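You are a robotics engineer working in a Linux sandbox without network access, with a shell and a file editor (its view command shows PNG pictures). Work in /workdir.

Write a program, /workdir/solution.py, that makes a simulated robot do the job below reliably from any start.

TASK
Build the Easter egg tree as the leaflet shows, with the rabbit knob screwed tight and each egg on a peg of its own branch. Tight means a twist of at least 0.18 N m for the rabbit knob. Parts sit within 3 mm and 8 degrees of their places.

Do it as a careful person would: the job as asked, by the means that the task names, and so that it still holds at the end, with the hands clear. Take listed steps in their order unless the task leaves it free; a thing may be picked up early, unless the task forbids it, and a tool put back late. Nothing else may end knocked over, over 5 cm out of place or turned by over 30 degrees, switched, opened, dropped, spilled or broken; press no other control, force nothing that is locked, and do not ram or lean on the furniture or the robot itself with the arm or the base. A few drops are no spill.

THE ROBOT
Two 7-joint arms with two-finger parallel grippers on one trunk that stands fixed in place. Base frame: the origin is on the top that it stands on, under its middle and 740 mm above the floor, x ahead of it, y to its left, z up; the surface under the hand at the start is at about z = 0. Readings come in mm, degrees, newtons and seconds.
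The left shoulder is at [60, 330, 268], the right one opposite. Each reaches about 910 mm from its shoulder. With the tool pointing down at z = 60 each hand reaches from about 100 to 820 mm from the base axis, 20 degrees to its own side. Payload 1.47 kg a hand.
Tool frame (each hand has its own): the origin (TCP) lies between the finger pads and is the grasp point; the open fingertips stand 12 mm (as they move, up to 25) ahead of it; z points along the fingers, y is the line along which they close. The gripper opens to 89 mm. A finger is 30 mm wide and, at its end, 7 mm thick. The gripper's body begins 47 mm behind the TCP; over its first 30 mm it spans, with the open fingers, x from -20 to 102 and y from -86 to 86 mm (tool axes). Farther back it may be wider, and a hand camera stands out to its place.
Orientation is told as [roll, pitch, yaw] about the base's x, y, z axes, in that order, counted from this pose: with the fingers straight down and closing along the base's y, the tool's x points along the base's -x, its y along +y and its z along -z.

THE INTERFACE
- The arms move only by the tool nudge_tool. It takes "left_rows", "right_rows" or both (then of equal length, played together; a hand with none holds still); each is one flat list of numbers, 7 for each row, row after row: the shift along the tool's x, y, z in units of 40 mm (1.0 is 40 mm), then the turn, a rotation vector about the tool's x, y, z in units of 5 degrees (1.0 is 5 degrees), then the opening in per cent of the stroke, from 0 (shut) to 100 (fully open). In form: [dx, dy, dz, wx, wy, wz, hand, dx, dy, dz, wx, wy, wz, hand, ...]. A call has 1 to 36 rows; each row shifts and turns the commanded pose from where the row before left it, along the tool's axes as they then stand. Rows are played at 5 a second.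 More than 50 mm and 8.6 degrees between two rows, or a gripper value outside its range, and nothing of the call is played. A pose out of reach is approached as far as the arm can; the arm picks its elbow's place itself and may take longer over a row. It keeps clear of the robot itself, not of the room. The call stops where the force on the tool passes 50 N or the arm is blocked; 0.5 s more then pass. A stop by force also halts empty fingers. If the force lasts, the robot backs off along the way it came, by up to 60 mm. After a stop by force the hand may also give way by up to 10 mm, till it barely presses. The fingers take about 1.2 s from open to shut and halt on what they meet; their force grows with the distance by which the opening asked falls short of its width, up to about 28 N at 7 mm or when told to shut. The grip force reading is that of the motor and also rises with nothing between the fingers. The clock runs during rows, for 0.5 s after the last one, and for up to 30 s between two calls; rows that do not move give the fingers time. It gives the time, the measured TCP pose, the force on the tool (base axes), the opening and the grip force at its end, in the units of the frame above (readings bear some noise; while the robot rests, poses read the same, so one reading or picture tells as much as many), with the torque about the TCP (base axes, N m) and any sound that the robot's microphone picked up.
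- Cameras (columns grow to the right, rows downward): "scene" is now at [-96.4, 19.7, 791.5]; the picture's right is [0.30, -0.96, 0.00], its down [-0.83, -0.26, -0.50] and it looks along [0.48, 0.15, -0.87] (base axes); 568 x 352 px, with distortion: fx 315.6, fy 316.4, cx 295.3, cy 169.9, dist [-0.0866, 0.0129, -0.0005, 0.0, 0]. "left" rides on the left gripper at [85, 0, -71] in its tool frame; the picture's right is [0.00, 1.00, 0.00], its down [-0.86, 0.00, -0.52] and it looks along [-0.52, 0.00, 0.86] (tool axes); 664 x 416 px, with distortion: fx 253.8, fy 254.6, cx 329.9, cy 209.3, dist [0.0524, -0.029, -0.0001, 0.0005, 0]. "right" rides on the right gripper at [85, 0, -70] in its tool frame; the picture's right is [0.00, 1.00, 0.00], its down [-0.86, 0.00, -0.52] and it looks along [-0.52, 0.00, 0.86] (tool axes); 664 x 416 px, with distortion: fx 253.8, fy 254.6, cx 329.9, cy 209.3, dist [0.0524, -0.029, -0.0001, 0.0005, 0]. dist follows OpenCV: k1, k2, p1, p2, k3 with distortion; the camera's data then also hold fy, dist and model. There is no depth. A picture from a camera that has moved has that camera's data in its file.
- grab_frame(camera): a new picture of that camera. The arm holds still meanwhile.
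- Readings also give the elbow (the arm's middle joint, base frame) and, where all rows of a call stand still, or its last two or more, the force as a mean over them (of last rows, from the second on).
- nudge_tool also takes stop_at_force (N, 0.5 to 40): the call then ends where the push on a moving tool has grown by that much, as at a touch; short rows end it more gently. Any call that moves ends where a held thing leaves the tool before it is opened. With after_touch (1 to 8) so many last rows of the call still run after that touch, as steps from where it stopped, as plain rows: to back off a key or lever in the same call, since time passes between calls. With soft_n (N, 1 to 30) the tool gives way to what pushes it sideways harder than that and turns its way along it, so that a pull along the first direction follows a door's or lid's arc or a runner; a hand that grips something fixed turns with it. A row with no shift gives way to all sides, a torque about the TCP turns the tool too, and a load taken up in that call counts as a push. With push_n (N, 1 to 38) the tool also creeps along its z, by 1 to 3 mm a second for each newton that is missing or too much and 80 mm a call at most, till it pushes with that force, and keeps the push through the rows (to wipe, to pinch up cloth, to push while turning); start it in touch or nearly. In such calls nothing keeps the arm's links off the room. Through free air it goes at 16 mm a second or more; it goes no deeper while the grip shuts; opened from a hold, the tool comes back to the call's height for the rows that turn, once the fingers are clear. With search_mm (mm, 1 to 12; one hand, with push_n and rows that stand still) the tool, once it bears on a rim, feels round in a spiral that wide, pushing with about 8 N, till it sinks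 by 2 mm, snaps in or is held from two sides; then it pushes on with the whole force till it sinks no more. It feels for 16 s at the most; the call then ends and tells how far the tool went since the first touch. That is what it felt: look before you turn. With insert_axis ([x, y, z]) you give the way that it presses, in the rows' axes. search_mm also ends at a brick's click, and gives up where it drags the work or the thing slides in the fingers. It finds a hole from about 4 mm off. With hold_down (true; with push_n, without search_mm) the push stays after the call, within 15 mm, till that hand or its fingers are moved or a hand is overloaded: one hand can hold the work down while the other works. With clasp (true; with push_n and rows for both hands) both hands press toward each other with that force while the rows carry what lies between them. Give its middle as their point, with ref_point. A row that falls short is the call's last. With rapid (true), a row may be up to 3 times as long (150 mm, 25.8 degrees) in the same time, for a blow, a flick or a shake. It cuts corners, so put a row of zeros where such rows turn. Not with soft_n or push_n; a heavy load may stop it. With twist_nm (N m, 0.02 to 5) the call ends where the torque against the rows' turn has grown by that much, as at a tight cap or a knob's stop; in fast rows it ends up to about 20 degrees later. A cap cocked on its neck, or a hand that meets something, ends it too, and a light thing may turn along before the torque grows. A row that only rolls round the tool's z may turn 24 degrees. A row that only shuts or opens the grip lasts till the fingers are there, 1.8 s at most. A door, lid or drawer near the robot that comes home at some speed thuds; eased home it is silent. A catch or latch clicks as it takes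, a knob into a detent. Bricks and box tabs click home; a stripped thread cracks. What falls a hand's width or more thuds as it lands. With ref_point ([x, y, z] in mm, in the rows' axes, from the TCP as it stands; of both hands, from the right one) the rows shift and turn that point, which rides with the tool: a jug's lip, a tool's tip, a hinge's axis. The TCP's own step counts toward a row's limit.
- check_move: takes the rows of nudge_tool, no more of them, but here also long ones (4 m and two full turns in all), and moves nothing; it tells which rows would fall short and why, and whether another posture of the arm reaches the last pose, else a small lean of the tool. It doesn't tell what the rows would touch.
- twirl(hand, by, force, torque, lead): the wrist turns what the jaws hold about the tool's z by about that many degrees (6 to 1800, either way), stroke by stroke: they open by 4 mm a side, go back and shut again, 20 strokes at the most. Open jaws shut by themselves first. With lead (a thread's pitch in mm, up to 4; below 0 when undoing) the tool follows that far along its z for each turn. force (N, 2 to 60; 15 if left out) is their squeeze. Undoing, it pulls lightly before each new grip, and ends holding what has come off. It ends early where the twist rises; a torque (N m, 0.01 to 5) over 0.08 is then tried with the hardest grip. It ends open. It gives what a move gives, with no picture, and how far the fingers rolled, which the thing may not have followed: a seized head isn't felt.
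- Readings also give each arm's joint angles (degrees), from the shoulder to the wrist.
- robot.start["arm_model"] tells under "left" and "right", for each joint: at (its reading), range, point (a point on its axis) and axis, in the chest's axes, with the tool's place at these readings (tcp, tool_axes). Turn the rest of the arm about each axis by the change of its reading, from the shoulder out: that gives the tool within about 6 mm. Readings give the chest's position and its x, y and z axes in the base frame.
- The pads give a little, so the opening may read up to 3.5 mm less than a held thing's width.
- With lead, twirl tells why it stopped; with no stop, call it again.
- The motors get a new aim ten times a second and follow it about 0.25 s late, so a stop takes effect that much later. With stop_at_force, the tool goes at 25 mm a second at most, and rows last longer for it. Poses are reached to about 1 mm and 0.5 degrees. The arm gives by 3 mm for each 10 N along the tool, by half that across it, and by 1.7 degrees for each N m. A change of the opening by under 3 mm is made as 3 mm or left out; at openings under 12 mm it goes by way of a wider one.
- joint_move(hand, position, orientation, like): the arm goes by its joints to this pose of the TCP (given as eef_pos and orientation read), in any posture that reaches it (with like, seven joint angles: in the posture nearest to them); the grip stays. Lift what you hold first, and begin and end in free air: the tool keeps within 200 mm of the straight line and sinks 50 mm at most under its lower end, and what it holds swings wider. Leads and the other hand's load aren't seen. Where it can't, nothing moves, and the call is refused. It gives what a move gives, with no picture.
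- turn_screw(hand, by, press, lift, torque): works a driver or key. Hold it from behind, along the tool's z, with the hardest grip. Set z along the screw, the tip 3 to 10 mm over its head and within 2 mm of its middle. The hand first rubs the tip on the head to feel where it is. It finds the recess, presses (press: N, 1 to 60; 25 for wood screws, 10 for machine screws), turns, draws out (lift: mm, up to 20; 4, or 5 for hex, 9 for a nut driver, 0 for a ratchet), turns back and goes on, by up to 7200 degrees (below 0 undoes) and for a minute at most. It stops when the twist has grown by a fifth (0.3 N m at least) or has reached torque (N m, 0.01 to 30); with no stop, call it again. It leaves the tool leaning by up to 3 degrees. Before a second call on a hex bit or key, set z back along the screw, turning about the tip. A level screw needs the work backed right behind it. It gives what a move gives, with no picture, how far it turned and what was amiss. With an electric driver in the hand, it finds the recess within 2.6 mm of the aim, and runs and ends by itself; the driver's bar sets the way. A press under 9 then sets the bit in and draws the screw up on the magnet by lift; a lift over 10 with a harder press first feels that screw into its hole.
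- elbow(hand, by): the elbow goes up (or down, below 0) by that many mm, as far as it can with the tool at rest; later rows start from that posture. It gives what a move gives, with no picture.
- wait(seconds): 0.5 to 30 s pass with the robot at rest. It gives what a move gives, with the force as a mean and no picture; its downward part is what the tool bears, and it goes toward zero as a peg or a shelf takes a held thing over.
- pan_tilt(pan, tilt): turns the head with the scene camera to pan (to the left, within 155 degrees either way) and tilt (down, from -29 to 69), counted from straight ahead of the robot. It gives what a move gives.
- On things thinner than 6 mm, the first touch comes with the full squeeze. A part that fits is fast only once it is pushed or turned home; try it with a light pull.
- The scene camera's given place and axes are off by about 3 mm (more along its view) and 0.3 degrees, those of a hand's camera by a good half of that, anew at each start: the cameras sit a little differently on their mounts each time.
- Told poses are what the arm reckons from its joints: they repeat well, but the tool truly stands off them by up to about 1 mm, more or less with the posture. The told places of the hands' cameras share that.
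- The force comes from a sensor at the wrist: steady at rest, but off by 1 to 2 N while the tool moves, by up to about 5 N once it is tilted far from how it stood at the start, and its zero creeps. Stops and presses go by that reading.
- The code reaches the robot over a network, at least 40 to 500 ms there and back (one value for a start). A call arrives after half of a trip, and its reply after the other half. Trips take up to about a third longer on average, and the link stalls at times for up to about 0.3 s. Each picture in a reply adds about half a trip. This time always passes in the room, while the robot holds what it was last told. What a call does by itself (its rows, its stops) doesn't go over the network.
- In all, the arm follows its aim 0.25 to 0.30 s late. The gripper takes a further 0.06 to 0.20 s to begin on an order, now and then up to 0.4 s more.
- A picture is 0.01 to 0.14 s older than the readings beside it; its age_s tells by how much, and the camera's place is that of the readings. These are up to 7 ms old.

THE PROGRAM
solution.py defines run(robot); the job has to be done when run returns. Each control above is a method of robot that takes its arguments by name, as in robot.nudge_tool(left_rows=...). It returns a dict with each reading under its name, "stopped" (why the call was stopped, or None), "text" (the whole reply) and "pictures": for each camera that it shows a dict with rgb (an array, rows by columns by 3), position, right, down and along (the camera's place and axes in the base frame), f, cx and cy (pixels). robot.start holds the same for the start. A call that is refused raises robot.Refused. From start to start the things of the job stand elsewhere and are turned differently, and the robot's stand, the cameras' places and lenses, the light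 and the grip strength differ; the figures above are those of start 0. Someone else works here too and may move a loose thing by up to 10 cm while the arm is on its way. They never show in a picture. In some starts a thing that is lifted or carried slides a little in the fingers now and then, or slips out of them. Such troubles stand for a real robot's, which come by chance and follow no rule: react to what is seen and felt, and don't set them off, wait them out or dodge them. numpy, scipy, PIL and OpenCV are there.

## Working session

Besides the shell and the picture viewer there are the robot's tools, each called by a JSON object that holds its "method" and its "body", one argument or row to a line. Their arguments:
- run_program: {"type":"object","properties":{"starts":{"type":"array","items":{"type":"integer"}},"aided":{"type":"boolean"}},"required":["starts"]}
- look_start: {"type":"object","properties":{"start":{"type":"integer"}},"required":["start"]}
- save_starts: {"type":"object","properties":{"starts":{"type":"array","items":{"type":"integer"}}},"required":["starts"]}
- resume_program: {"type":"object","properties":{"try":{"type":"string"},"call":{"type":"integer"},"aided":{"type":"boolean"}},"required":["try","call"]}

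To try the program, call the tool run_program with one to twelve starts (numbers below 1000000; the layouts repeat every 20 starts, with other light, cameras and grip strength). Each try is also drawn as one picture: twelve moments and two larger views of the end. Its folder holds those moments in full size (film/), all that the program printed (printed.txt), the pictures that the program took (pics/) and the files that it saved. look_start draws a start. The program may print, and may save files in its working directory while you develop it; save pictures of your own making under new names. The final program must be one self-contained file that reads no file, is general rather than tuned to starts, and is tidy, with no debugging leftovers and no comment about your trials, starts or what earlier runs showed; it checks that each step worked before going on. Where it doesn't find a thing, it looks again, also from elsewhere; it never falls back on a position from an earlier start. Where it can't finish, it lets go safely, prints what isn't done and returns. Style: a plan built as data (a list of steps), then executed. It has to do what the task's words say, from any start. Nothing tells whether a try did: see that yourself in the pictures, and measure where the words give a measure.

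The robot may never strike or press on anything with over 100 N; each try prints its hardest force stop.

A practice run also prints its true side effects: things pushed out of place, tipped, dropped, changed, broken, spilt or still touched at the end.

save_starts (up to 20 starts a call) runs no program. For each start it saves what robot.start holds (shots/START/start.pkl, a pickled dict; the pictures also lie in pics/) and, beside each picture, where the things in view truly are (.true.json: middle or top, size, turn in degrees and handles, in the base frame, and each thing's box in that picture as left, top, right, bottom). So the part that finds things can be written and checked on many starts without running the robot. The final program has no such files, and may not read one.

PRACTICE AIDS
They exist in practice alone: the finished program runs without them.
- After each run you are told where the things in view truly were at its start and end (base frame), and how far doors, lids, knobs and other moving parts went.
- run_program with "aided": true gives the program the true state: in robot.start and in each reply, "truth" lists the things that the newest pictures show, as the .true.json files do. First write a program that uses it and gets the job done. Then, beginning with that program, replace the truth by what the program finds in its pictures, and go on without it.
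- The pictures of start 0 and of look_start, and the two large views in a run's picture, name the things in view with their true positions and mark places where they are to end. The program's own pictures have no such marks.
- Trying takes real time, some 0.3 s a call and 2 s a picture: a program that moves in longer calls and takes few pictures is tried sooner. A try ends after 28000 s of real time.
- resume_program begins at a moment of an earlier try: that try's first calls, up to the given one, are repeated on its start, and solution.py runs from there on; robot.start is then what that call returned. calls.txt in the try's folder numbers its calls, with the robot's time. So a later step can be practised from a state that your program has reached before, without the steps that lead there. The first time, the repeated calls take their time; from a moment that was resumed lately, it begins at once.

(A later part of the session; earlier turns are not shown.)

{"method": "run_program", "body": {
  "starts": [21,22,23,28,31,24],
  "aided": true
}}

```text
start 21: the program ran to its end; ended at 906 s after 346 calls; force stops 0; side effects: none; picture: runs/021_start21/film.png
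truly, at the start (base frame, mm): egg tree foot middle [399.0, -111.0, 105.0], turned 12.0 degrees; longest branch middle [401.0, 122.0, 13.0], turned -4.0 degrees; wooden bead middle [384.0, -339.0, 17.0], turned -132.0 degrees; pink peg egg middle [411.0, -430.0, 25.0], turned -127.0 degrees; pink peg egg middle [405.0, -527.0, 25.0], turned -154.0 degrees; long branch middle [252.0, 326.0, 13.0], turned -82.0 degrees; wooden bead middle [226.0, -419.0, 17.0], turned -95.0 degrees; blue peg egg middle [237.0, -578.0, 25.0], turned 40.0 degrees; blue peg egg middle [494.0, -235.0, 25.0], turned 113.0 degrees; short branch middle [410.0, 40.0, 13.0], turned -179.0 degrees; wooden bead middle [209.0, -86.0, 17.0], turned -98.0 degrees; yellow peg egg middle [240.0, -179.0, 25.0], turned -53.0 degrees; yellow peg egg middle [623.0, -438.0, 25.0], turned 75.0 degrees; shortest branch middle [413.0, 215.0, 13.0], turned -4.0 degrees; purple peg egg middle [487.0, -322.0, 25.0], turned 176.0 degrees; purple peg egg middle [295.0, -480.0, 25.0], turned 5.0 degrees
truly, at the end (base frame, mm): egg tree foot middle [399.0, -112.0, 105.0], turned 11.0 degrees; longest branch middle [398.0, -112.0, 52.0], turned 11.0 degrees; wooden bead middle [399.0, -113.0, 119.0], turned -106.0 degrees; pink peg egg middle [511.0, -90.0, 79.0], turned -85.0 degrees; pink peg egg middle [285.0, -134.0, 79.0], turned -79.0 degrees; long branch middle [399.0, -113.0, 100.0], turned -80.0 degrees; wooden bead middle [399.0, -112.0, 167.0], turned -42.0 degrees; blue peg egg middle [382.0, -20.0, 127.0], turned 171.0 degrees; blue peg egg middle [415.0, -206.0, 127.0], turned 78.0 degrees; short branch middle [398.0, -112.0, 148.0], turned -170.0 degrees; wooden bead middle [398.0, -113.0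, 71.0], turned -132.0 degrees; yellow peg egg middle [467.0, -99.0, 175.0], turned 32.0 degrees; yellow peg egg middle [329.0, -124.0, 175.0], turned 145.0 degrees; shortest branch middle [398.0, -112.0, 196.0], turned -80.0 degrees; purple peg egg middle [390.0, -63.0, 222.0], turned -142.0 degrees; purple peg egg middle [407.0, -161.0, 222.0], turned 74.0 degrees

20 steps done; t=905 cpu=34

start 22: the program ran to its end; ended at 341 s after 141 calls; force stops 0; side effects: none; picture: runs/021_start22/film.png
truly, at the start (base frame, mm): egg tree foot middle [329.0, 10.0, 105.0], turned -90.0 degrees; longest branch middle [280.0, 266.0, 13.0], turned -2.0 degrees; wooden bead middle [186.0, 76.0, 17.0], turned -134.0 degrees; pink peg egg middle [410.0, -136.0, 25.0], turned 0.0 degrees; pink peg egg middle [329.0, -325.0, 25.0], turned 124.0 degrees; long branch middle [436.0, 422.0, 13.0], turned -4.0 degrees; wooden bead middle [121.0, -211.0, 17.0], turned 147.0 degrees; blue peg egg middle [445.0, -309.0, 25.0], turned -88.0 degrees; blue peg egg middle [181.0, -316.0, 25.0], turned -95.0 degrees; short branch middle [312.0, 163.0, 13.0], turned 9.0 degrees; wooden bead middle [266.0, -393.0, 17.0], turned 71.0 degrees; yellow peg egg middle [521.0, -259.0, 25.0], turned -37.0 degrees; yellow peg egg middle [220.0, -39.0, 25.0], turned 15.0 degrees; shortest branch middle [212.0, 419.0, 13.0], turned 95.0 degrees; purple peg egg middle [606.0, -315.0, 25.0], turned -154.0 degrees; purple peg egg middle [129.0, -93.0, 25.0], turned -162.0 degrees
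truly, at the end (base frame, mm): egg tree foot middle [329.0, 10.0, 105.0], turned -90.0 degrees; longest branch middle [328.0, 11.0, 53.0], turned 90.0 degrees; wooden bead middle [329.0, 11.0, 71.0], turned -118.0 degrees; pink peg egg middle [410.0, -136.0, 25.0], turned 0.0 degrees; pink peg egg middle [329.0, -325.0, 25.0], turned 124.0 degrees; long branch middle [329.0, 10.0, 101.0], turned 0.0 degrees; wooden bead middle [328.0, 10.0, 119.0], turned 145.0 degrees; blue peg egg middle [181.0, -316.0, 25.0], turned -95.0 degrees; short branch middle [328.0, 11.0, 148.0], turned -90.0 degrees; wooden bead middle [329.0, 10.0, 167.0], turned 146.0 degrees; yellow peg egg middle [220.0, -39.0, 25.0], turned 15.0 degrees; shortest branch middle [212.0, 419.0, 13.0], turned 95.0 degrees; purple peg egg middle [129.0, -93.0, 25.0], turned -162.0 degrees; rabbit knob middle [501.0, 331.0, 15.0], turned 172.0 degrees
Setback in step 'thread shortest branch': there is no room to take the shortest branch
Setback in step 'thread shortest branch': the right hand did not arrive: out of reach
Setback in step 'thread shortest branch': the right hand did not arrive: out of reach
Setback in step 'thread shortest branch': the right hand did not arrive: out of reach
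Setback in step 'thread shortest branch': the right hand did not arrive: out of reach
Setback in step 'thread shortest branch': the right hand did not arrive: out of reach
Setback in step 'thread shortest branch': the right hand did not arrive: out of reach
Setback in step 'thread shortest branch': the right hand did not arrive: out of reach
Setback in step 'thread shortest branch': the right hand did not arrive: out of reach
While standing back: the right hand did not arrive: out of reach
Not done: thread shortest branch; screw on rabbit knob; peg pink egg; peg pink egg; peg blue egg; peg blue egg; peg yellow egg; peg yellow egg; peg purple egg; peg purple egg; inspect
9 steps done; t=341 cpu=29

start 23: the program ran to its end; ended at 1013 s after 404 calls; force stops 0; side effects: none; picture: runs/021_start23/film.png
truly, at the start (base frame, mm): egg tree foot middle [282.0, 106.0, 105.0], turned 94.0 degrees; longest branch middle [389.0, 312.0, 13.0], turned 0.0 degrees; wooden bead middle [315.0, -87.0, 17.0], turned -93.0 degrees; pink peg egg middle [220.0, -151.0, 25.0], turned -4.0 degrees; pink peg egg middle [434.0, -119.0, 25.0], turned -157.0 degrees; long branch middle [415.0, 502.0, 13.0], turned 161.0 degrees; wooden bead middle [448.0, -318.0, 17.0], turned 115.0 degrees; blue peg egg middle [115.0, -184.0, 25.0], turned 121.0 degrees; blue peg egg middle [414.0, 125.0, 25.0], turned 175.0 degrees; short branch middle [393.0, 253.0, 13.0], turned -8.0 degrees; wooden bead middle [359.0, -371.0, 17.0], turned 47.0 degrees; yellow peg egg middle [370.0, -273.0, 25.0], turned 175.0 degrees; yellow peg egg middle [493.0, -56.0, 25.0], turned 88.0 degrees; shortest branch middle [279.0, 387.0, 13.0], turned -23.0 degrees; purple peg egg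 middle [414.0, 37.0, 25.0], turned 126.0 degrees; purple peg egg middle [121.0, -101.0, 25.0], turned -152.0 degrees
truly, at the end (base frame, mm): egg tree foot middle [282.0, 105.0, 105.0], turned 93.0 degrees; longest branch middle [282.0, 105.0, 52.0], turned -87.0 degrees; wooden bead middle [283.0, 106.0, 71.0], turned -92.0 degrees; pink peg egg middle [288.0, -11.0, 79.0], turned 16.0 degrees; pink peg egg middle [275.0, 220.0, 79.0], turned -108.0 degrees; long branch middle [282.0, 105.0, 100.0], turned -178.0 degrees; blue peg egg middle [376.0, 109.0, 127.0], turned 139.0 degrees; blue peg egg middle [187.0, 101.0, 127.0], turned -46.0 degrees; short branch middle [282.0, 105.0, 148.0], turned -88.0 degrees; wooden bead middle [282.0, 106.0, 167.0], turned 122.0 degrees; yellow peg egg middle [286.0, 35.0, 175.0], turned 177.0 degrees; yellow peg egg middle [280.0, 174.0, 175.0], turned 107.0 degrees; shortest branch middle [282.0, 105.0, 196.0], turned 2.0 degrees; purple peg egg middle [233.0, 104.0, 222.0], turned 146.0 degrees; purple peg egg middle [332.0, 106.0, 222.0], turned -106.0 degrees; rabbit knob middle [282.0, 105.0, 227.0], turned -82.0 degrees

20 steps done; t=1013 cpu=37

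start 28: the program ran to its end; ended at 1361 s after 542 calls; force stops 0; side effects: none; picture: runs/021_start28/film.png
truly, at the start (base frame, mm): egg tree foot middle [262.0, 208.0, 105.0], turned 169.0 degrees; longest branch middle [502.0, 405.0, 13.0], turned -2.0 degrees; wooden bead middle [245.0, -181.0, 17.0], turned 28.0 degrees; pink peg egg middle [416.0, -177.0, 25.0], turned -109.0 degrees; pink peg egg middle [380.0, -87.0, 25.0], turned -144.0 degrees; long branch middle [183.0, 480.0, 13.0], turned 38.0 degrees; wooden bead middle [359.0, 5.0, 17.0], turned 179.0 degrees; blue peg egg middle [141.0, 16.0, 25.0], turned 165.0 degrees; blue peg egg middle [461.0, 106.0, 25.0], turned 153.0 degrees; short branch middle [401.0, 324.0, 13.0], turned 1.0 degrees; wooden bead middle [622.0, -258.0, 17.0], turned 121.0 degrees; yellow peg egg middle [579.0, -109.0, 25.0], turned 28.0 degrees; yellow peg egg middle [243.0, -77.0, 25.0], turned 136.0 degrees; shortest branch middle [461.0, 478.0, 13.0], turned -24.0 degrees; purple peg egg middle [430.0, -260.0, 25.0], turned -92.0 degrees; purple peg egg middle [353.0, -252.0, 25.0], turned 179.0 degrees
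truly, at the end (base frame, mm): egg tree foot middle [306.0, 187.0, 105.0], turned -168.0 degrees; longest branch middle [306.0, 187.0, 52.0], turned -168.0 degrees; wooden bead middle [306.0, 187.0, 119.0], turned 173.0 degrees; pink peg egg middle [419.0, 210.0, 79.0], turned -61.0 degrees; pink peg egg middle [194.0, 164.0, 79.0], turned -101.0 degrees; long branch middle [306.0, 187.0, 100.0], turned -79.0 degrees; wooden bead middle [306.0, 188.0, 71.0], turned -153.0 degrees; blue peg egg middle [287.0, 279.0, 127.0], turned -79.0 degrees; blue peg egg middle [323.0, 95.0, 127.0], turned 133.0 degrees; short branch middle [306.0, 187.0, 148.0], turned 11.0 degrees; wooden bead middle [305.0, 188.0, 167.0], turned 175.0 degrees; yellow peg egg middle [375.0, 200.0, 175.0], turned 128.0 degrees; yellow peg egg middle [237.0, 175.0, 175.0], turned 147.0 degrees; shortest branch middle [305.0, 187.0, 196.0], turned -80.0 degrees; purple peg egg middle [297.0, 236.0, 222.0], turned -36.0 degrees; purple peg egg middle [314.0, 137.0, 222.0], turned -154.0 degrees
Setback in step 'thread long branch': the long branch does not go down to its place
Setback in step 'screw on rabbit knob': the rabbit knob is not where it was seen
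Setback in step 'screw on rabbit knob': the rabbit knob lies otherwise than it seemed
20 steps done; t=1360 cpu=86

start 31: the program ran to its end; ended at 1020 s after 368 calls; force stops 0; side effects: none; picture: runs/021_start31/film.png
truly, at the start (base frame, mm): egg tree foot middle [228.0, 157.0, 105.0], turned -47.0 degrees; longest branch middle [430.0, 421.0, 13.0], turned 2.0 degrees; wooden bead middle [418.0, 69.0, 17.0], turned -78.0 degrees; pink peg egg middle [189.0, -190.0, 25.0], turned -151.0 degrees; pink peg egg middle [435.0, -103.0, 25.0], turned 121.0 degrees; long branch middle [273.0, 619.0, 13.0], turned -56.0 degrees; wooden bead middle [179.0, -51.0, 17.0], turned 29.0 degrees; blue peg egg middle [173.0, -116.0, 25.0], turned -107.0 degrees; blue peg egg middle [486.0, 28.0, 25.0], turned 175.0 degrees; short branch middle [293.0, 366.0, 13.0], turned -2.0 degrees; wooden bead middle [385.0, -32.0, 17.0], turned -167.0 degrees; yellow peg egg middle [426.0, 167.0, 25.0], turned -69.0 degrees; yellow peg egg middle [527.0, -190.0, 25.0], turned 79.0 degrees; shortest branch middle [350.0, 480.0, 13.0], turned 5.0 degrees; purple peg egg middle [322.0, -45.0, 25.0], turned -9.0 degrees; purple peg egg middle [413.0, -302.0, 25.0], turned 155.0 degrees
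truly, at the end (base frame, mm): egg tree foot middle [277.0, 117.0, 105.0], turned -46.0 degrees; longest branch middle [277.0, 117.0, 52.0], turned -47.0 degrees; wooden bead middle [276.0, 116.0, 71.0], turned -67.0 degrees; pink peg egg middle [356.0, 33.0, 79.0], turned -166.0 degrees; pink peg egg middle [199.0, 201.0, 79.0], turned 163.0 degrees; long branch middle [277.0, 117.0, 100.0], turned -137.0 degrees; wooden bead middle [277.0, 116.0, 167.0], turned 58.0 degrees; blue peg egg middle [207.0, 54.0, 127.0], turned -107.0 degrees; blue peg egg middle [347.0, 180.0, 127.0], turned -172.0 degrees; short branch middle [277.0, 117.0, 148.0], turned -48.0 degrees; wooden bead middle [277.0, 117.0, 119.0], turned -79.0 degrees; yellow peg egg middle [323.0, 65.0, 175.0], turned -91.0 degrees; yellow peg egg middle [231.0, 169.0, 175.0], turned 138.0 degrees; shortest branch middle [277.0, 117.0, 196.0], turned -138.0 degrees; purple peg egg middle [240.0, 84.0, 222.0], turned 19.0 degrees; purple peg egg middle [314.0, 150.0, 222.0], turned -149.0 degrees
Setback in step 'site foot': the foot is not where it was seen
Setback in step 'thread shortest branch': the shortest branch slipped out of the left hand
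20 steps done; t=1020 cpu=50

start 24: the program ran to its end; ended at 1057 s after 409 calls; force stops 0; side effects: none; picture: runs/021_start24/film.png
truly, at the start (base frame, mm): egg tree foot middle [412.0, 98.0, 105.0], turned 42.0 degrees; longest branch middle [341.0, 311.0, 13.0], turned 0.0 degrees; wooden bead middle [411.0, -280.0, 17.0], turned -178.0 degrees; pink peg egg middle [211.0, -161.0, 25.0], turned -177.0 degrees; pink peg egg middle [563.0, -215.0, 25.0], turned 130.0 degrees; long branch middle [474.0, 457.0, 13.0], turned 11.0 degrees; wooden bead middle [478.0, -202.0, 17.0], turned 81.0 degrees; blue peg egg middle [465.0, -360.0, 25.0], turned -24.0 degrees; blue peg egg middle [437.0, -110.0, 25.0], turned -120.0 degrees; short branch middle [356.0, 249.0, 13.0], turned -1.0 degrees; wooden bead middle [514.0, -302.0, 17.0], turned -3.0 degrees; yellow peg egg middle [256.0, 134.0, 25.0], turned 111.0 degrees; yellow peg egg middle [256.0, -243.0, 25.0], turned -61.0 degrees; shortest branch middle [363.0, 376.0, 13.0], turned -3.0 degrees; purple peg egg middle [337.0, -84.0, 25.0], turned -125.0 degrees; purple peg egg middle [336.0, -294.0, 25.0], turned -44.0 degrees
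truly, at the end (base frame, mm): egg tree foot middle [411.0, 98.0, 105.0], turned 42.0 degrees; longest branch middle [410.0, 98.0, 52.0], turned 42.0 degrees; wooden bead middle [410.0, 98.0, 119.0], turned -143.0 degrees; pink peg egg middle [497.0, 175.0, 79.0], turned -121.0 degrees; pink peg egg middle [325.0, 21.0, 79.0], turned 37.0 degrees; long branch middle [411.0, 99.0, 100.0], turned -49.0 degrees; wooden bead middle [411.0, 98.0, 71.0], turned 93.0 degrees; blue peg egg middle [473.0, 27.0, 127.0], turned 16.0 degrees; blue peg egg middle [350.0, 170.0, 127.0], turned -93.0 degrees; short branch middle [411.0, 98.0, 148.0], turned 41.0 degrees; wooden bead middle [411.0, 98.0, 167.0], turned 38.0 degrees; yellow peg egg middle [464.0, 144.0, 175.0], turned 92.0 degrees; yellow peg egg middle [359.0, 53.0, 175.0], turned -36.0 degrees; shortest branch middle [411.0, 98.0, 196.0], turned -49.0 degrees; purple peg egg middle [378.0, 136.0, 222.0], turned -98.0 degrees; purple peg egg middle [444.0, 60.0, 222.0], turned -19.0 degrees
Setback in step 'thread long branch': the fingers did not close on the long branch
20 steps done; t=1056 cpu=37
```

```bash
cd /workdir/dev && cat p3_view.py p4_hand.py
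```

```text
# ---------------------------------------------------------------- pictures

# Colours as (log red/green, log blue/green), counted from the table's colour.
TONES = {"table": (0.0, 0.0), "white": (-0.165, 0.09), "wood": (0.0, -0.16), "green": (-0.37, -0.17),
         "pink": (0.27, 0.29), "blue": (-0.56, 0.39), "yellow": (-0.05, -0.78), "purple": (0.06, 0.59)}


class View:
    """A picture with its camera's pose, and the boxes that may hide things in it."""

    def __init__(self, picture, correction=np.eye(4), table_tone=None):
        self.told = pose(picture["position"], nearest_rotation([picture[k] for k in ("right", "down", "along")]).T)
        self.camera = self.told @ correction
        self.focal = np.array([picture["f"], picture.get("fy", picture["f"])], float)
        self.centre = np.array([picture["cx"], picture["cy"]], float)
        self.lens = np.array(picture.get("dist", np.zeros(5)), float)
        self.rgb = np.asarray(picture["rgb"], np.float32)
        self.smooth = cv2.GaussianBlur(self.rgb, (0, 0), 0.6)
        logs = np.log(cv2.GaussianBlur(self.rgb, (0, 0), 0.9) + 4)
        self.chroma = logs[..., [0, 2]] - logs[..., [1]]
        self.light = logs[..., 1]
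        self.size = np.array(self.rgb.shape[1::-1])
        self.table_tone = table_tone
        self.screens = []
        self.tool = None
        self.maps = {}

    @property
    def eye(self):
        return self.camera[:3, 3]

    def seen_from(self, frame):
        """The same view, with all poses counted from that frame."""
        other = copy.copy(self)
        other.camera = inverse(frame) @ self.camera
        other.screens = moved_boxes(inverse(frame), self.screens)
        return other

    def local(self, points):
        return (np.asarray(points, float) - self.eye) @ self.camera[:3, :3]

    def pixels_per_mm(self, point):
        return self.focal[0] / np.linalg.norm(point - self.eye)

    def project(self, points):
        c = self.local(points)
        x, y = np.moveaxis(c[..., :2] / np.maximum(c[..., 2:], 1e-3), -1, 0)
        k1, k2, p1, p2, k3 = self.lens
        r2 = np.minimum(x * x + y * y, 3.0)
        gain = 1 + r2 * (k1 + r2 * (k2 + r2 * k3))
        bent = np.stack([x * gain + 2 * p1 * x * y + p2 * (r2 + 2 * x * x),
                         y * gain + p1 * (r2 + 2 * y * y) + 2 * p2 * x * y], -1)
        return bent * self.focal + self.centre

    def rays(self, pixels):
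        plain = ((np.asarray(pixels, float) - self.centre) / self.focal).reshape(-1, 1, 2)
        straight = cv2.undistortPoints(plain, np.eye(3), self.lens).reshape(-1, 2)
        return unit(np.c_[straight, np.ones(len(straight))] @ self.camera[:3, :3].T)

    def on_level(self, pixels, height):
        """Where the rays through these pixels meet a level plane."""
        rays = self.rays(pixels)
        return self.eye + rays * (height - self.eye[2]) / np.minimum(rays[:, 2:], -1e-3)

    def shows(self, points, boxes=(), margin=3):
        """Which of the points lie in the picture with no box before them."""
        pixels = self.project(points)
        clear = ((pixels >= margin) & (pixels <= self.size - 1 - margin)).all(1) & (self.local(points)[:, 2] > 15)
        boxes = [*self.screens, *boxes]
        if boxes and clear.any():
            clear[clear] = ~crosses(points[clear], self.eye, boxes)
        return clear

    def tone(self, name):
        """How surely each pixel has that colour, from 0 to 1."""
        if not self.maps:
            self.maps.update(classify(self.chroma - self.table_tone, self.light))
        return self.maps[name]

    def sample(self, image, pixels, mode=cv2.INTER_LINEAR):
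        pixels = pixels.astype(np.float32)
        grid = pixels if pixels.ndim == 3 else pixels[None]
        values = cv2.remap(image, grid[..., 0], grid[..., 1], mode, borderMode=cv2.BORDER_REPLICATE)
        return values if pixels.ndim == 3 else values[0]


def local_cast(chroma, light):
    """How far shade or sheen shifts the table's colour round each pixel."""
    browner = -unit(np.array(TONES["white"]))
    along, across = chroma @ browner, chroma @ (browner[::-1] * (1, -1))
    table = (along > -0.08) & (along < 0.13) & (np.abs(across) < 0.07) & (light > 3.2)
    stack = np.dstack([chroma * table[..., None], table]).astype(np.float32)
    stack = cv2.GaussianBlur(stack, (0, 0), 12) + 0.2 * cv2.blur(stack, (121, 121))
    return stack[..., :2] / (stack[..., 2:] + 0.03)


def classify(chroma, light):
    """Soft maps of the colours. Each colour may be paler or deeper than its entry in TONES."""
    white = np.array(TONES["white"], np.float32)
    offset = (chroma - local_cast(chroma, light) - white).astype(np.float32)
    misses = {}
    for name, tone in TONES.items():
        axis = np.array(tone, np.float32) - white
        if name == "white":
            misses[name] = np.linalg.norm(offset + 0.1 * white, axis=-1)
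            continue
        share = np.clip(offset @ axis / (axis @ axis), *{"table": (0.8, 1.3), "wood": (0.75, 1.7)}.get(name, (0.65, 1.8)))
        misses[name] = np.linalg.norm(offset - share[..., None] * axis, axis=-1)
    least = np.min(list(misses.values()), axis=0)
    odds = {name: np.exp((least - miss) / 0.012) for name, miss in misses.items()}
    scale = np.clip((light - 2.9) / 0.4, 0, 1) / sum(odds.values())
    return {name: (value * scale).astype(np.float32) for name, value in odds.items()}


def crosses(points, eye, boxes):
    """Whether the line from each point to the eye runs through any of the boxes."""
    frames = np.array([middle for middle, _ in boxes])
    halves = np.array([half for _, half in boxes])[:, None]
    start = (points - frames[:, None, :3, 3]) @ frames[:, :3, :3]
    way = (eye - frames[:, None, :3, 3]) @ frames[:, :3, :3] - start
    way = np.where(np.abs(way) < 1e-6, 1e-6, way)
    a, b = (-halves - start) / way, (halves - start) / way
    enter = np.maximum(np.minimum(a, b).max(-1), 0)
    leave = np.minimum(np.maximum(a, b).min(-1), 1)
    return ((leave - enter) * np.linalg.norm(way, axis=-1) > 0.5).any(0)


# ---------------------------------------------------------------- fitting a shape to its edges

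Match = namedtuple("Match", "points pixels normals weights reach")
# `support` is the share of the `count` visible outline points that lie on an edge.
Fit = namedtuple("Fit", "pose support count")


def outline(view, points):
    """Points some three pixels apart on the outline of a convex piece, with its outward normals."""
    local = view.local(points)
    ahead = local[:, 2] > 15
    if ahead.sum() < 3:
        return np.zeros((0, 3)), np.zeros((0, 2))
    points, local = points[ahead], local[ahead]
    hull = cv2.convexHull((1000 * local[:, :2] / local[:, 2:]).astype(np.float32), returnPoints=False).ravel()
    hull = np.r_[hull, hull[0]]
    run = np.r_[0, np.cumsum(np.linalg.norm(np.diff(unit(local[hull]), axis=0), axis=1))]
    marks = np.arange(0.5, max(8, run[-1] * view.focal[0] / 3), 1.0)
    marks *= run[-1] / (marks[-1] + 0.5)
    side = np.clip(np.searchsorted(run, marks) - 1, 0, len(hull) - 2)
    a, b = points[hull[side]], points[hull[side + 1]]
    on_line = a + (b - a) * ((marks - run[side]) / np.maximum(run[side + 1] - run[side], 1e-9))[:, None]
    along = unit(view.project(on_line + 0.01 * (b - a)) - view.project(on_line))
    return on_line, np.c_[along[:, 1], -along[:, 0]]


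def colour_edges(view, pixels, normals, image, reach, inward):
    """Along each normal, the place where the colour ends."""
    steps = np.arange(-min(reach, inward), reach + 0.1, 0.5)
    profile = view.sample(image, pixels[:, None] + steps[:, None] * normals[:, None]) - 0.5
    total = np.cumsum(profile, axis=1)
    best = total.argmax(1)
    inside = total.max(1) - np.minimum(total.min(1, where=np.arange(len(steps)) <= best[:, None], initial=0), 0)
    outside = total.max(1) - total[:, -1]
    return steps[best] + 0.25, np.clip(np.maximum(np.minimum(inside, 2 * outside + 0.3), 0.3 * outside / len(steps)), 0, 1)


def sharp_edges(view, pixels, normals, reach, stripe=0.0):
    """Along each normal, the nearest strong change of colour, or the middle of a light stripe of that width."""
    span = max(1, round(2 * stripe))
    steps = np.arange(-reach - (span + 1) / 2, reach + (span + 1) / 2 + 0.1, 0.5)
    line = pixels[:, None] + steps[:, None] * normals[:, None]
    across = (normals[:, ::-1] * (1, -1))[:, None]
    profile = sum(view.sample(view.smooth, line + k * across, cv2.INTER_CUBIC) for k in (-1, 0, 1)) / 3
    if stripe:
        pale = gaussian_filter1d(profile.min(-1), span / 4, axis=1)
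        slope = pale[:, span:-span] - (pale[:, 2 * span:] + pale[:, :-2 * span]) / 2
    else:
        slope = np.linalg.norm(profile[:, 2:] - profile[:, :-2], axis=-1)
    before, here, after = slope[:, :-2], slope[:, 1:-1], slope[:, 2:]
    places = steps[span + 1:-span - 1]
    merit = np.where((here >= before) & (here > after), here, 0) * np.exp(-0.5 * (places / reach) ** 2)
    pick = np.arange(len(pixels)), merit.argmax(1)
    fine = 0.25 * (before[pick] - after[pick]) / np.minimum(before[pick] - 2 * here[pick] + after[pick], -1e-6)
    return places[pick[1]] + np.clip(fine, -0.25, 0.25), np.clip((merit[pick] - 3) / 12, 0, 1)


def visible_outline(view, T, piece, boxes):
    """The visible points of a piece's outline, their normals, and their share of the whole outline."""
    points, normals = outline(view, apply(T, piece.points))
    own, eye = apply(inverse(T), points), apply(inverse(T), view.eye)
    counts = (unit(own * (1, 1, 0)) * unit(eye - own)).sum(1) > 0.3 if piece.painted else own[:, 2] > piece.above
    shown = view.shows(points, boxes)
    keep = counts & shown
    return points[keep], normals[keep], shown.mean() if keep.any() else 0.0


def match_piece(view, T, piece, boxes, reach, by_colour):
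    """The edges within `reach` mm of a piece's outline."""
    points, normals, share = visible_outline(view, T, piece, boxes)
    if not share:
        return None
    pixels, scale = view.project(points), view.pixels_per_mm(points.mean(0))
    if piece.painted and scale < 1:
        return None
    reach = float(np.clip(round(2 * reach * scale) / 2, 1.5, 25))
    if by_colour:
        offsets, weights = colour_edges(view, pixels, normals, view.tone(piece.tone), reach, max(2, piece.depth * scale))
    else:
        offsets, weights = sharp_edges(view, pixels, normals, reach, 1.8 * scale * piece.painted)
    return Match(apply(inverse(T), points), pixels + offsets[:, None] * normals, normals, weights, reach)


def settle(view, T, start, matches, sigma, pivot):
    """Moves pose T onto the matched edges; sigma is how far it may stray from start (3 shifts, 3 turns)."""
    own, pixels, normals, weights = (np.concatenate([m[k] for m in matches]) for k in range(4))
    scale = np.concatenate([np.full(len(m.weights), max(0.35, m.reach / 4)) for m in matches])
    for _ in range(4):
        middle, points = apply(T, pivot), apply(T, own)
        local = view.local(points)
        pull = normals * view.focal / local[:, 2:]
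        pull = np.c_[pull, -(pull * local[:, :2]).sum(1) / local[:, 2]] @ view.camera[:3, :3].T
        rows = np.c_[pull, np.radians(np.cross(points - middle, pull))] * sigma
        misses = ((pixels - view.project(points)) * normals).sum(1)
        trust = weights / (1 + (misses / scale) ** 2) / (2 * scale) ** 2
        strayed = np.r_[middle - apply(start, pivot), turn_between(start, T)] / np.maximum(sigma, 1e-3)
        step = sigma * np.linalg.solve(rows.T @ (rows * trust[:, None]) + np.eye(6),
                                       rows.T @ (trust * misses) - strayed * (sigma > 0))
        T = pose(middle + step[:3], turn(step[3:])) @ pose(-middle) @ T
    return Fit(T, float(np.mean((weights > 0.15) & (np.abs(misses) < 0.9))), len(misses))


def fit(view, T, shape, sigma, other_boxes=(), reach=2.5):
    """The pose within about `reach` mm of T at which the shape's outlines lie on the edges in the view."""
    result = Fit(T, 0.0, 0)
    stages = [(r, True) for r in (20, 10, 4) if r <= reach] + [(2.5, False), (1.2, False), (0.6, False)]
    own_boxes = [] if shape.spins is ALL_ROUND else [(middle, half - 0.8) for middle, half in shape.boxes]
    for stage, by_colour in stages:
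        boxes = [*other_boxes, *moved_boxes(result.pose, own_boxes)]
        matches = [match_piece(view, result.pose, piece, boxes, stage, by_colour)
                   for piece in shape.pieces if (piece.tone if by_colour else piece.sharp)]
        matches = [m for m in matches if m is not None]
        if matches:
            result = settle(view, result.pose, T, matches, np.asarray(sigma, float), (0, 0, shape.middle))
    return result


def best_fit(fits, least=0.55):
    """The best of some fits, which are made one by one, the likeliest first; None if none is good."""
    best = None
    for found in fits:
        if found.count >= 25 and found.support > (best.support + 0.03 if best else least):
            best = found
            if best.support > 0.77:
                break
    return best


def colour_match(view, T, shape, other_boxes=()):
    """How much of the shape's colour lies just inside its outline, how much more than outside, and the share in view."""
    points, normals, share = visible_outline(view, T, shape.pieces[0], other_boxes)
    if not share:
        return 0.0, 0.0, 0.0
    pixels, step = view.project(points), normals * (1.2 + 2.5 * view.pixels_per_mm(points.mean(0)))
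    inside, outside = (float(view.sample(view.tone(shape.tone), pixels + k * step).mean()) for k in (-1, 1))
    return inside, inside - outside, share


# ---------------------------------------------------------------- the gripper

FULL_OPENING = 88.8
CAMERA_PLACE = (85.0, 0.0, -71.0)


def fingertip(opening):
    """How far the fingertips stand ahead of the TCP; they swing on 55 mm links."""
    return 12 + 55 * (math.sqrt(1 - (0.645 - (FULL_OPENING - opening) / 110) ** 2) - 0.764)


def finger_boxes(opening, margin=0.0):
    """Fingers and their links, in the tool's frame."""
    half, tip = opening / 2, fingertip(opening)
    spans = [((-15, half, tip - 40), (15, half + 7, tip)), ((-12, half, tip - 42), (12, half + 12.5, tip - 8)),
             ((-13, min(half - 3, 14), -50), (13, half + 16, tip - 36 - 0.09 * opening)),
             ((-8, half, -62 - 0.25 * opening), (8, min(half + 50, 87), tip - 50 - 0.05 * opening))]
    boxes = [box(np.multiply(low, (1, side, 1)), np.multiply(high, (1, side, 1)))
             for low, high in spans for side in (-1, 1)]
    return [(middle, half_size + margin) for middle, half_size in boxes]


BODY_BOXES = [box((-21, -52, -62), (21, 52, -47)), box((-26, -52, -90), (26, 52, -62)),
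              box((-38, -50, -190), (38, 50, -90)), box((-57, -16, -113), (-30, 16, -79))]
CAMERA_BOXES = [(pose((93, 0, -82), turn((0, -31, 0))), np.array([14.0, 15.0, 13.0])),
                (pose((60, 0, -104), turn((0, -31, 0))), np.array([30.0, 6.0, 6.0]))]
HAND_BALLS = np.array([(0, 0, -15, 75), (0, 0, -100, 75), (85, 0, -85, 50)])

# Straight edges of the fully open finger that stand out against the room, as the hand's camera sees them.
FINGER_EDGES = [((-13.74, 44.4, -12.0), (-13.74, 44.4, 9.0)), ((-12.0, 44.4, 10.53), (11.0, 44.4, 10.53)),
                ((15.62, 52.02, 10.5), (15.62, 52.02, 5.0)), ((15.62, 46.7, 10.53), (15.62, 50.0, 10.53)),
                ((15.62, 52.75, -2.0), (15.62, 52.75, -20.0))]


def match_fingers(view, T, opening, reach):
    """The dark-to-light steps near the edges of the open fingers, with the tool at pose T."""
    points, normals = [], []
    for side, (a, b) in itertools.product((-1, 1), FINGER_EDGES):
        line = (np.linspace(a, b, 4 + int(math.dist(a, b) / 2)) + (0, (opening - FULL_OPENING) / 2, 0)) * (1, side, 1)
        ends = view.project(apply(T, [line[0], line[-1], (0, 47 * side, 2)]))
        normal = unit(ends[1] - ends[0])[::-1] * (1, -1)
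        points.append(line)
        normals.append(np.tile(normal * np.sign(normal @ (ends[0] - ends[2])), (len(line), 1)))
    points, normals = np.concatenate(points), np.concatenate(normals)
    pixels = view.project(apply(T, points))
    if reach > 3:
        dark = np.median(view.sample(view.light, view.project(apply(T, [(x, y, 0) for x in (-6, 0, 6) for y in (-44, 44)]))))
        offsets, weights = colour_edges(view, pixels, normals, np.clip((dark + 0.75 - view.light) / 0.6, 0, 1), reach, 9)
    else:
        offsets, weights = sharp_edges(view, pixels, normals, reach)
    return Match(points, pixels + offsets[:, None] * normals, normals, weights, reach)


def calibrate(view, tool, opening):
    """The step from the told pose of a hand's camera to its true one, found from the open fingers."""
    sigma = np.array([1.3, 1.3, 1.3, 0.12, 0.12, 0.12])
    found, pivot = Fit(tool, 0.0, 0), apply(inverse(tool), view.eye)
    for reach in (12, 8, 5, 2.5, 1.5, 1.5):
        found = settle(view, found.pose, tool, [match_fingers(view, found.pose, opening, reach)], sigma, pivot)
    return inverse(view.told) @ tool @ inverse(found.pose) @ view.camera
```

```bash
cd /workdir/dev && cat p5_arm.py p6_find.py
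```

```text
# ---------------------------------------------------------------- the arms' geometry

def tool_pose(position, facing, lean=0.0):
    """The tool with its camera toward the heading `facing`; a lean above 0 tips the hand toward the camera."""
    return pose(position, turn((0, 0, facing)) @ turn((0, lean, 0)) * (1, -1, -1))


def facing_of(T):
    return heading(T[:3, 1]) + 90


def lean_of(T):
    return math.degrees(math.atan2(-T[2, 0], -T[2, 2]))


class Chain:
    """The joints of one arm. The methods take many postures at once, as rows of angles."""

    def __init__(self, model, chest):
        self.points = apply(chest, model["point"])
        self.axes = unit(np.array(model["axis"]) @ chest[:3, :3].T)
        self.rest = np.array(model["at"])
        self.rest_tool = chest @ pose(model["tcp"], nearest_rotation(model["tool_axes"]).T)
        self.low, self.high = np.array(model["range"]).T
        self.shoulder, self.sense = self.points[0], np.sign(self.axes[0, 2])
        self.twists = np.zeros((7, 4, 4))
        self.twists[:, :3, :3] = np.cross(np.eye(3), self.axes[:, None])
        self.twists[:, :3, 3] = np.cross(self.points, self.axes)

    def forward(self, joints):
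        """The tool's pose, and a point on each joint's axis with its direction."""
        a = np.radians(joints - self.rest).T[..., None, None]
        twists = self.twists[:, None]
        steps = np.eye(4) + np.sin(a) * twists + (1 - np.cos(a)) * (twists @ twists)
        links = np.stack(list(itertools.accumulate(steps, np.matmul)), 1)
        points = (links[..., :3, :3] @ self.points[..., None])[..., 0] + links[..., :3, 3]
        return links[:, -1] @ self.rest_tool, points, (links[..., :3, :3] @ self.axes[..., None])[..., 0]

    def toward(self, joints, targets, rounds):
        """The postures that reach the targets by the least turning of joints, and whether they do."""
        for _ in range(rounds):
            tool, points, axes = self.forward(joints)
            jacobian = np.concatenate([np.cross(axes, tool[:, None, :3, 3] - points) / 1000, axes], -1)
            swing = Rotation.from_matrix(targets[:, :3, :3] @ tool[:, :3, :3].swapaxes(1, 2)).as_rotvec()
            miss = np.c_[(targets[:, :3, 3] - tool[:, :3, 3]) / 1000, swing]
            pull = np.linalg.solve(jacobian.swapaxes(1, 2) @ jacobian + 1e-5 * np.eye(6), miss[..., None])
            step = np.degrees(jacobian @ pull)[..., 0]
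            joints = joints + step * np.minimum(1, 25 / (np.abs(step).max(1, keepdims=True) + 1e-9))
        return joints, np.abs(step).max(1) < 1.5

    def plain(self, targets, swivel=0.0):
        """The postures at the targets with the elbow up, or swung aside by `swivel`."""
        seeds = []
        for T in targets:
            azimuth = self.polar(shifted(T, -200 * T[:3, 2]))[1]
            roll = wrapped(facing_of(T) - azimuth)
            seeds.append([self.sense * azimuth - swivel, 0, swivel, 120, 0, 60, -self.sense * roll])
        return self.toward(np.array(seeds), np.array(targets), 14)

    def follow(self, joints, path):
        """The postures that the arm passes on a path, or None if it cannot keep to it."""
        postures = [np.asarray(joints, float)]
        for T in path:
            joints, reached = self.toward(postures[-1][None], T[None], 2)
            if not reached[0] or self.slack(joints)[0] < 0 or np.abs(joints[0] - postures[-1]).max() > 22:
                return None
            postures.append(joints[0])
        return np.array(postures)

    def slack(self, joints):
        """How many degrees are left before a joint comes near its stop or the arm near full stretch."""
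        return np.minimum(np.minimum(joints - self.low, self.high - joints).min(-1) - 5, joints[..., 3] - 32)

    def polar(self, T):
        """A tool pose as distance and azimuth from the shoulder, height, facing from that azimuth, and lean."""
        offset = T[:2, 3] - self.shoulder[:2]
        return np.array([np.linalg.norm(offset), heading(offset), T[2, 3], wrapped(facing_of(T) - heading(offset)),
                         lean_of(T)])

    def from_polar(self, distance, azimuth, height, roll, lean):
        position = apply(spun(azimuth, (*self.shoulder[:2], 0)), (distance, 0, height))
        return tool_pose(position, azimuth + roll, lean)

    def path(self, waypoints, stride=36.0):
        """Poses through the waypoints, a stride apart at most, that swing round the shoulder."""
        poses = []
        for a, b in itertools.pairwise(waypoints):
            start, end = self.polar(a), self.polar(b)
            change = end - start
            if abs(change[3]) > 330:
                change[3] = wrapped(change[3])
            length = math.hypot(change[0], change[2], math.radians(change[1]) * max(start[0], end[0]))
            count = math.ceil(max(length, 4.6 * math.hypot(change[1] + change[3], change[4])) / stride)
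            poses += [self.from_polar(*(start + change * k / count)) for k in range(1, count)] + [b]
        return poses

    def balls(self, joints):
        """Balls that cover the links from the upper arm to the wrist."""
        _, points, _ = self.forward(joints)
        spans = [(0, 2, 0.5, 72), (0, 2, 0.8, 72), (2, 3, 0.5, 92), (3, 4, 0.25, 72), (3, 4, 0.5, 64), (3, 4, 0.75, 60),
                 (4, 5, 0, 62)]
        balls = [np.c_[points[:, a] + share * (points[:, b] - points[:, a]), np.full(len(points), radius)]
                 for a, b, share, radius in spans]
        tool = self.forward(joints)[0]
        balls += [np.c_[tool[:, :3, 3] - back * tool[:, :3, 2], np.full(len(points), 46)] for back in (190, 245)]
        return np.stack(balls, 1)

    def column_balls(self):
        """Balls that cover the arm's foot and column, with the room that the robot keeps round them."""
        return np.array([(*self.shoulder[:2], z, 67) for z in np.linspace(10, self.shoulder[2], 9)])

    def resting_balls(self, joints):
        """Balls that cover the shoulder's housing and the links, with the room that the robot keeps round them."""
        axis = self.forward(joints[None])[2][0, 1] * self.sense
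        housing = [(*(self.shoulder + out * axis + up * Z), 68) for out, up in ((35, 0), (70, 0), (60, 60), (25, 90))]
        return np.r_[housing, self.balls(joints[None])[0] + (0, 0, 0, 20)]


def hand_boxes(opening):
    return [*finger_boxes(opening), *BODY_BOXES, *CAMERA_BOXES]


class Obstacles:
    """What a hand has to keep clear of: balls, large boxes and the table."""

    def __init__(self, balls, boxes):
        self.balls, self.boxes = np.concatenate(balls), boxes

    def gaps(self, tools, boxes):
        """For each box riding on the tool, its least distance from anything over these poses."""
        tools, points = np.array(tools), corners(boxes)
        local = (self.balls[:, :3] - tools[:, None, :3, 3]) @ tools[:, :3, :3]
        radii = np.broadcast_to(self.balls[:, 3], local.shape[:2])
        outside = np.maximum(points.min((0, 1)) - local, local - points.max((0, 1))).max(-1)
        near = outside - radii < 30
        gaps = (box_gaps(local[near], boxes) - radii[near]).min(1, initial=30)
        points = points[:, None] @ tools[:, :3, :3].swapaxes(1, 2) + tools[:, None, :3, 3]
        return np.minimum(gaps, np.minimum(box_gaps(points, self.boxes).min(0), points[..., 2] + 1).min((1, 2)))

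    def arm_gap(self, chain, postures):
        """For each posture, the least distance of the arm's links from anything but its own base."""
        links = chain.balls(postures)
        others = self.balls[np.linalg.norm(self.balls[:, :2] - chain.shoulder[:2], axis=1) > 60]
        apart = cdist(links[..., :3].reshape(-1, 3), others[:, :3]) - others[:, 3]
        gaps = np.minimum(apart.min(1).reshape(links.shape[:2]), box_gaps(links[..., :3], self.boxes).min(0))
        return (np.minimum(gaps, links[..., 2]) - links[..., 3]).min(1)


# ---------------------------------------------------------------- finding things

LEAFLET_WIDTH, LEAFLET_LENGTH, LEAFLET_LEAN = 420.0, 305.0, 30.0
# The leaflet stands in the middle of the table's far side; these are counted from its foot.
TABLE_LOW, TABLE_HIGH, WALL = np.array([-560.0, -620.0]), np.array([213.0, 620.0]), 228.0
MAST_BOXES = [box((-52, -52, 0), (52, 52, 110)), box((-120, -28, 110), (30, 28, 390))]

Sighting = namedtuple("Sighting", "thing support colour contrast share")


def find_leaflet(views):
    """The place on the table of the middle of the leaflet's lower edge: a bright sheet on a darker ground."""
    half, slope = LEAFLET_WIDTH / 2, turn((0, LEAFLET_LEAN, 0))
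    rim = [((0, y, 6), -Z) for y in np.linspace(-half + 10, half - 10, 16)]
    rim += [((0, side * half, z), side * Y) for side in (-1, 1) for z in np.linspace(15, 130, 8)]
    places = np.array([(x, y, 0.0) for x in range(400, 700, 5) for y in range(-250, 400, 5)])
    score = np.zeros(len(places))
    for view in views:
        inner, outer = (view.project(places[:, None] + np.array([p + step * n for p, n in rim]) @ slope.T)
                        for step in (-5, 8))
        seen = ((inner > 0) & (inner < view.size - 1)).all(-1)
        step = view.sample(view.light, inner) - view.sample(view.light, outer)
        score += ((np.clip(step, -0.2, 0.6) - 0.1) * seen).sum(1)
    return places[score.argmax()] if score.max() > 6 else None


def table_tone(view):
    grid = np.array([(x, y, 0.0) for x in np.linspace(130, 480, 16) for y in np.linspace(-430, 430, 36)])
    return np.median(view.sample(view.chroma, view.project(grid[view.shows(grid)])), axis=0)


def lying(shape, position, direction):
    """The pose of a round part that lies on its side at a position on the ground, its top toward a heading."""
    middle = np.add(position, (0, 0, shape.width / 2))
    return spun(direction, middle) @ pose(axes=turn((0, 90, 0))) @ pose((0, 0, -shape.middle))


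def guesses(view, shape, pixels, ground):
    """Poses of the shape that a patch of its colour may stand for, the likeliest first."""
    spots = view.on_level(pixels, ground + shape.middle)[:, :2]
    centre, sides, direction = cv2.minAreaRect(spots.astype(np.float32))
    if shape.spins is not ALL_ROUND:
        length, width = 2 * shape.boxes[0][1][:2]
        fits = -25 < max(sides) - length < 30 and min(sides) > 0.6 * width
        return [spun(direction + 90 * (sides[1] > sides[0]), (*centre, ground))] if fits else []
    if max(sides) > 150 or min(sides) < 0.45 * shape.width:
        return []
    centre = np.r_[view.on_level(pixels.mean(0, keepdims=True), ground + shape.middle)[0, :2], ground]
    axis = heading(np.linalg.eigh(np.cov(spots.T))[1][:, 1])
    on_side = [lying(shape, centre, axis + k) for k in (0, 180, 90, 270)]
    return [*on_side, pose(centre)] if shape.family == "knob" else [pose(centre), *on_side]


def measure(thing, view, other_boxes, reach=10.0):
    """Fits a thing that rests on level ground to one view."""
    shape = thing.shape
    spin = 0 if thing.upright and shape.spins is ALL_ROUND else 8 if thing.upright else 25
    sigma = np.array([reach, reach, 0, 0, 0, spin], float)
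    found = fit(view, thing.pose, shape, sigma, other_boxes, reach)
    seen = Thing(thing.kind, found.pose, float(np.sum((view.eye - thing.middle) ** 2) / view.eye[2]))
    return Sighting(seen, found.support, *colour_match(view, found.pose, shape, other_boxes))


def whole_branch(view, branch, other_boxes):
    """Whether the view shows both ends of the branch, and the hole half way between them."""
    half = BRANCH_LENGTHS[branch.kind] / 2
    beyond = apply(branch.pose, [(x, 0, BRANCH_THICKNESS) for x in (-half - 9, half + 9)])
    hole, *wood = view.sample(view.light, view.project(apply(branch.pose, [(x, 0, BRANCH_THICKNESS) for x in (0, -15, 15)])))
    return view.shows(beyond, other_boxes).all() and hole < min(wood) - 0.12


def covers(view, thing, pixels):
    """Which of the pixels lie on the thing as the view shows it."""
    hull = cv2.convexHull(view.project(corners(thing.boxes).reshape(-1, 3)).astype(np.float32))
    return np.array([cv2.pointPolygonTest(hull, (float(u), float(v)), True) > -1.5 for u, v in pixels])


def patches(view, tone):
    """The patches of one colour as arrays of pixels, the largest first."""
    mask = cv2.morphologyEx((view.tone(tone) > 0.5).astype(np.uint8), cv2.MORPH_OPEN, np.ones((3, 3), np.uint8))
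    if tone in EGG_COLOURS:
        mask = cv2.morphologyEx(mask, cv2.MORPH_CLOSE, np.ones((7, 7), np.uint8))
    count, labels, stats, _ = cv2.connectedComponentsWithStats(mask, connectivity=4)
    for label in sorted(range(1, count), key=lambda k: -stats[k, cv2.CC_STAT_AREA]):
        area = stats[label, cv2.CC_STAT_AREA]
        if area >= 25:
            yield np.argwhere(labels == label)[::1 + area // 600, ::-1].astype(float), area


def identify(view, tone, pixels, ground, other_boxes, expected):
    """The part that explains a patch of colour best, if any does and enough of it shows.

    Agreeing with an earlier view counts in favour; an egg or bead that has fallen over needs stronger signs.
    """
    trials = [*expected, *(Thing(kind, T) for kind, shape in SHAPES.items() if shape.tone == tone
                           for T in guesses(view, shape, pixels, ground))]
    best, best_score = None, 0.0
    for trial in trials:
        seen, family = measure(trial, view, other_boxes), trial.shape.family
        familiar = any(alike(old, seen.thing) for old in expected)
        fallen = family != "knob" and not trial.upright
        if seen.support < (0.65 if fallen and not familiar else 0.45) or seen.contrast < 0.45:
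            continue
        if family == "branch" and not whole_branch(view, seen.thing, other_boxes):
            continue
        score = (seen.support + seen.contrast + 2 * covers(view, seen.thing, pixels[::4]).mean() + 0.3 * familiar
                 - fallen * (0.1 + seen.thing.distance / 1000) - 0.1 * (family == "knob" and trial.upright))
        if score > best_score:
            best, best_score = seen, score
        if score > 3.6 and family != "knob":
            break
    return best if best and best.share >= (0.6 if best.thing.shape.spins is ALL_ROUND else 0.8) else None


class Table:
    """What is known of the table: the leaflet, the foot, the parts built onto it and the loose parts.

    `ghosts` are parts that seemed to be there from afar, but were not on a closer look.
    """

    def __init__(self, leaflet):
        self.leaflet = leaflet
        half = LEAFLET_WIDTH / 2 + 4
        self.fixtures = [*moved_boxes(pose(leaflet, turn((0, LEAFLET_LEAN, 0))),
                                      [box((-3, -half, -60), (140, half, LEAFLET_LENGTH + 4))]),
                         box((leaflet[0] + WALL, -2000, -100), (leaflet[0] + WALL + 500, 2000, 1500))]
        self.foot, self.built, self.loose, self.ghosts = None, {}, [], []

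    @property
    def tree(self):
        return [self.foot, *self.built.values()] if self.foot else []

    def things(self, but=None):
        return [thing for thing in (*self.tree, *self.loose) if thing is not but]

    def boxes(self, but=None):
        return [self.fixtures[0], *(b for thing in self.things(but) for b in thing.boxes)]

    def inset(self, points):
        """How far inside the table's edges the points lie."""
        offset = np.asarray(points)[..., :2] - self.leaflet[:2]
        return np.minimum(offset - TABLE_LOW, TABLE_HIGH - offset).min(-1)

    def ground(self, point):
        """The height of what a part at this point would rest on: the foot's plate or the table."""
        return PLATE_TOP if self.foot and box_gaps(point * (1, 1, 0) + Z, self.foot.boxes[:1])[0] < 0 else 0.0

    def move_tree(self, foot):
        """Takes a new measurement of the foot, and the parts built onto it along with it."""
        found = foot.pose if angle(foot.pose[:3, 0], self.foot.pose[:3, 0]) < 90 else foot.pose @ spun(180)
        for thing in self.built.values():
            thing.pose = found @ inverse(self.foot.pose) @ thing.pose
        self.foot.pose, self.foot.distance = found, foot.distance

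    def carrier(self, place):
        return next(thing for thing in self.built.values() if thing.kind == place.on)

    def target(self, place):
        if place.on:
            return self.carrier(place).pose @ pose((place.end * peg_reach(place.on), 0, place.height))
        return self.foot.pose @ spun(place.turn, (0, 0, place.height))

    def add(self, place):
        self.built[place] = Thing(place.kind, self.target(place))

    def forget(self, thing):
        self.loose = [other for other in self.loose if other is not thing]
        self.ghosts.append(thing)

    def impossible(self, thing):
        """Whether a part would have to be inside the foot, or lie inside a standing part."""
        solid = self.tree[:1] if thing.upright else [other for other in self.things(but=thing) if other.upright]
        return any(overlap(thing, other) for other in solid)

    def neighbours(self, things):
        """The loose parts that lie close to these, the closest first."""
        others = [other for other in self.loose if other not in things]
        gaps = [min(gap_between(other, thing) for thing in things) for other in others]
        return [others[k] for k in np.argsort(gaps) if gaps[k] < 60]

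    def explain(self, view, tone, pixels, size, found):
        """The loose part or foot that a patch of that size in square mm stands for, besides those found."""
        def cover(thing):
            return thing.shape.tone == tone and covers(view, thing, pixels[::12]).mean()

        known = [*self.built.values(), *found]
        if any(cover(thing) > 0.6 for thing in known):
            return None
        maybe_foot = tone == "white" and size > 4000
        ground = 0.0 if maybe_foot else self.ground(view.on_level(pixels, PLATE_TOP + 12).mean(0))
        screens = [b for thing in (*known, *([] if maybe_foot else self.tree[:1])) for b in thing.boxes]
        return identify(view, tone, pixels, ground, [self.fixtures[0], *screens],
                        [thing for thing in self.loose if cover(thing) > 0.4])

    def sightings(self, view, near, radius):
        """The parts that a view shows within a radius of a point, built ones left out."""
        found = []
        for tone in (*EGG_COLOURS, "green", "white", "wood"):
            for pixels, area in patches(view, tone):
                spots = view.on_level(pixels, 18)
                free = (self.inset(spots) > 5) & view.shows(spots, self.fixtures[:1], margin=0)
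                if not free.any():
                    continue
                middle = spots[free].mean(0)
                size = area * free.mean() / view.pixels_per_mm(middle) ** 2
                if size > 200 and np.linalg.norm((middle - near)[:2]) < radius:
                    seen = self.explain(view, tone, pixels[free], size, found)
                    found += [seen.thing] if seen else []
        return [thing for thing in found
                if not any(alike(ghost, thing) and thing.distance > ghost.distance - 50 for ghost in self.ghosts)]

    def observe(self, view, near=np.zeros(3), radius=2000.0):
        """Brings the loose parts up to date from a view, and returns those that it shows."""
        shown = []
        for thing in self.sightings(view, near, radius):
            if thing.kind == "foot":
                self.foot = self.foot or thing
                if thing.distance < self.foot.distance or not alike(self.foot, thing):
                    self.move_tree(thing)
                continue
            same = [old for old in self.loose if old.shape.tone == thing.shape.tone and overlap(old, thing)]
            self.ghosts += [old for old in same if old.distance > thing.distance + 100 and not alike(old, thing)]
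            if same and thing.distance > same[0].distance + 100 and alike(same[0], thing):
                thing = same[0]
            self.loose = [old for old in self.loose if old not in same] + [thing]
            shown.append(thing)
        self.loose = [thing for thing in self.loose if not self.impossible(thing)]
        for thing in [t for t in self.loose if t not in shown and np.linalg.norm((t.middle - near)[:2]) < radius]:
            seen = measure(thing, view, self.boxes(but=thing))
            if seen.share > 0.4 and seen.support > 0.5 and seen.contrast > 0.5:
                if seen.thing.distance < thing.distance + 100:
                    thing.pose, thing.distance = seen.thing.pose, seen.thing.distance
                shown.append(thing)
            elif seen.share > 0.5 and seen.contrast < 0.25:
                self.loose.remove(thing)
        return shown


def gap_between(a, b):
    return (cdist(a.balls[:, :3], b.balls[:, :3]) - a.balls[:, 3:] - b.balls[:, 3]).min()


def overlap(a, b):
    """Whether two measurements put their parts in the same space."""
    return gap_between(a, b) < -7


def alike(a, b):
    """Whether two measurements agree, as well as they can from where they were taken."""
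    return (a.kind == b.kind and angle(a.pose[:3, 2], b.pose[:3, 2]) < 20
            and np.linalg.norm((a.middle - b.middle)[:2]) < 2 + 0.015 * max(a.distance, b.distance))
```

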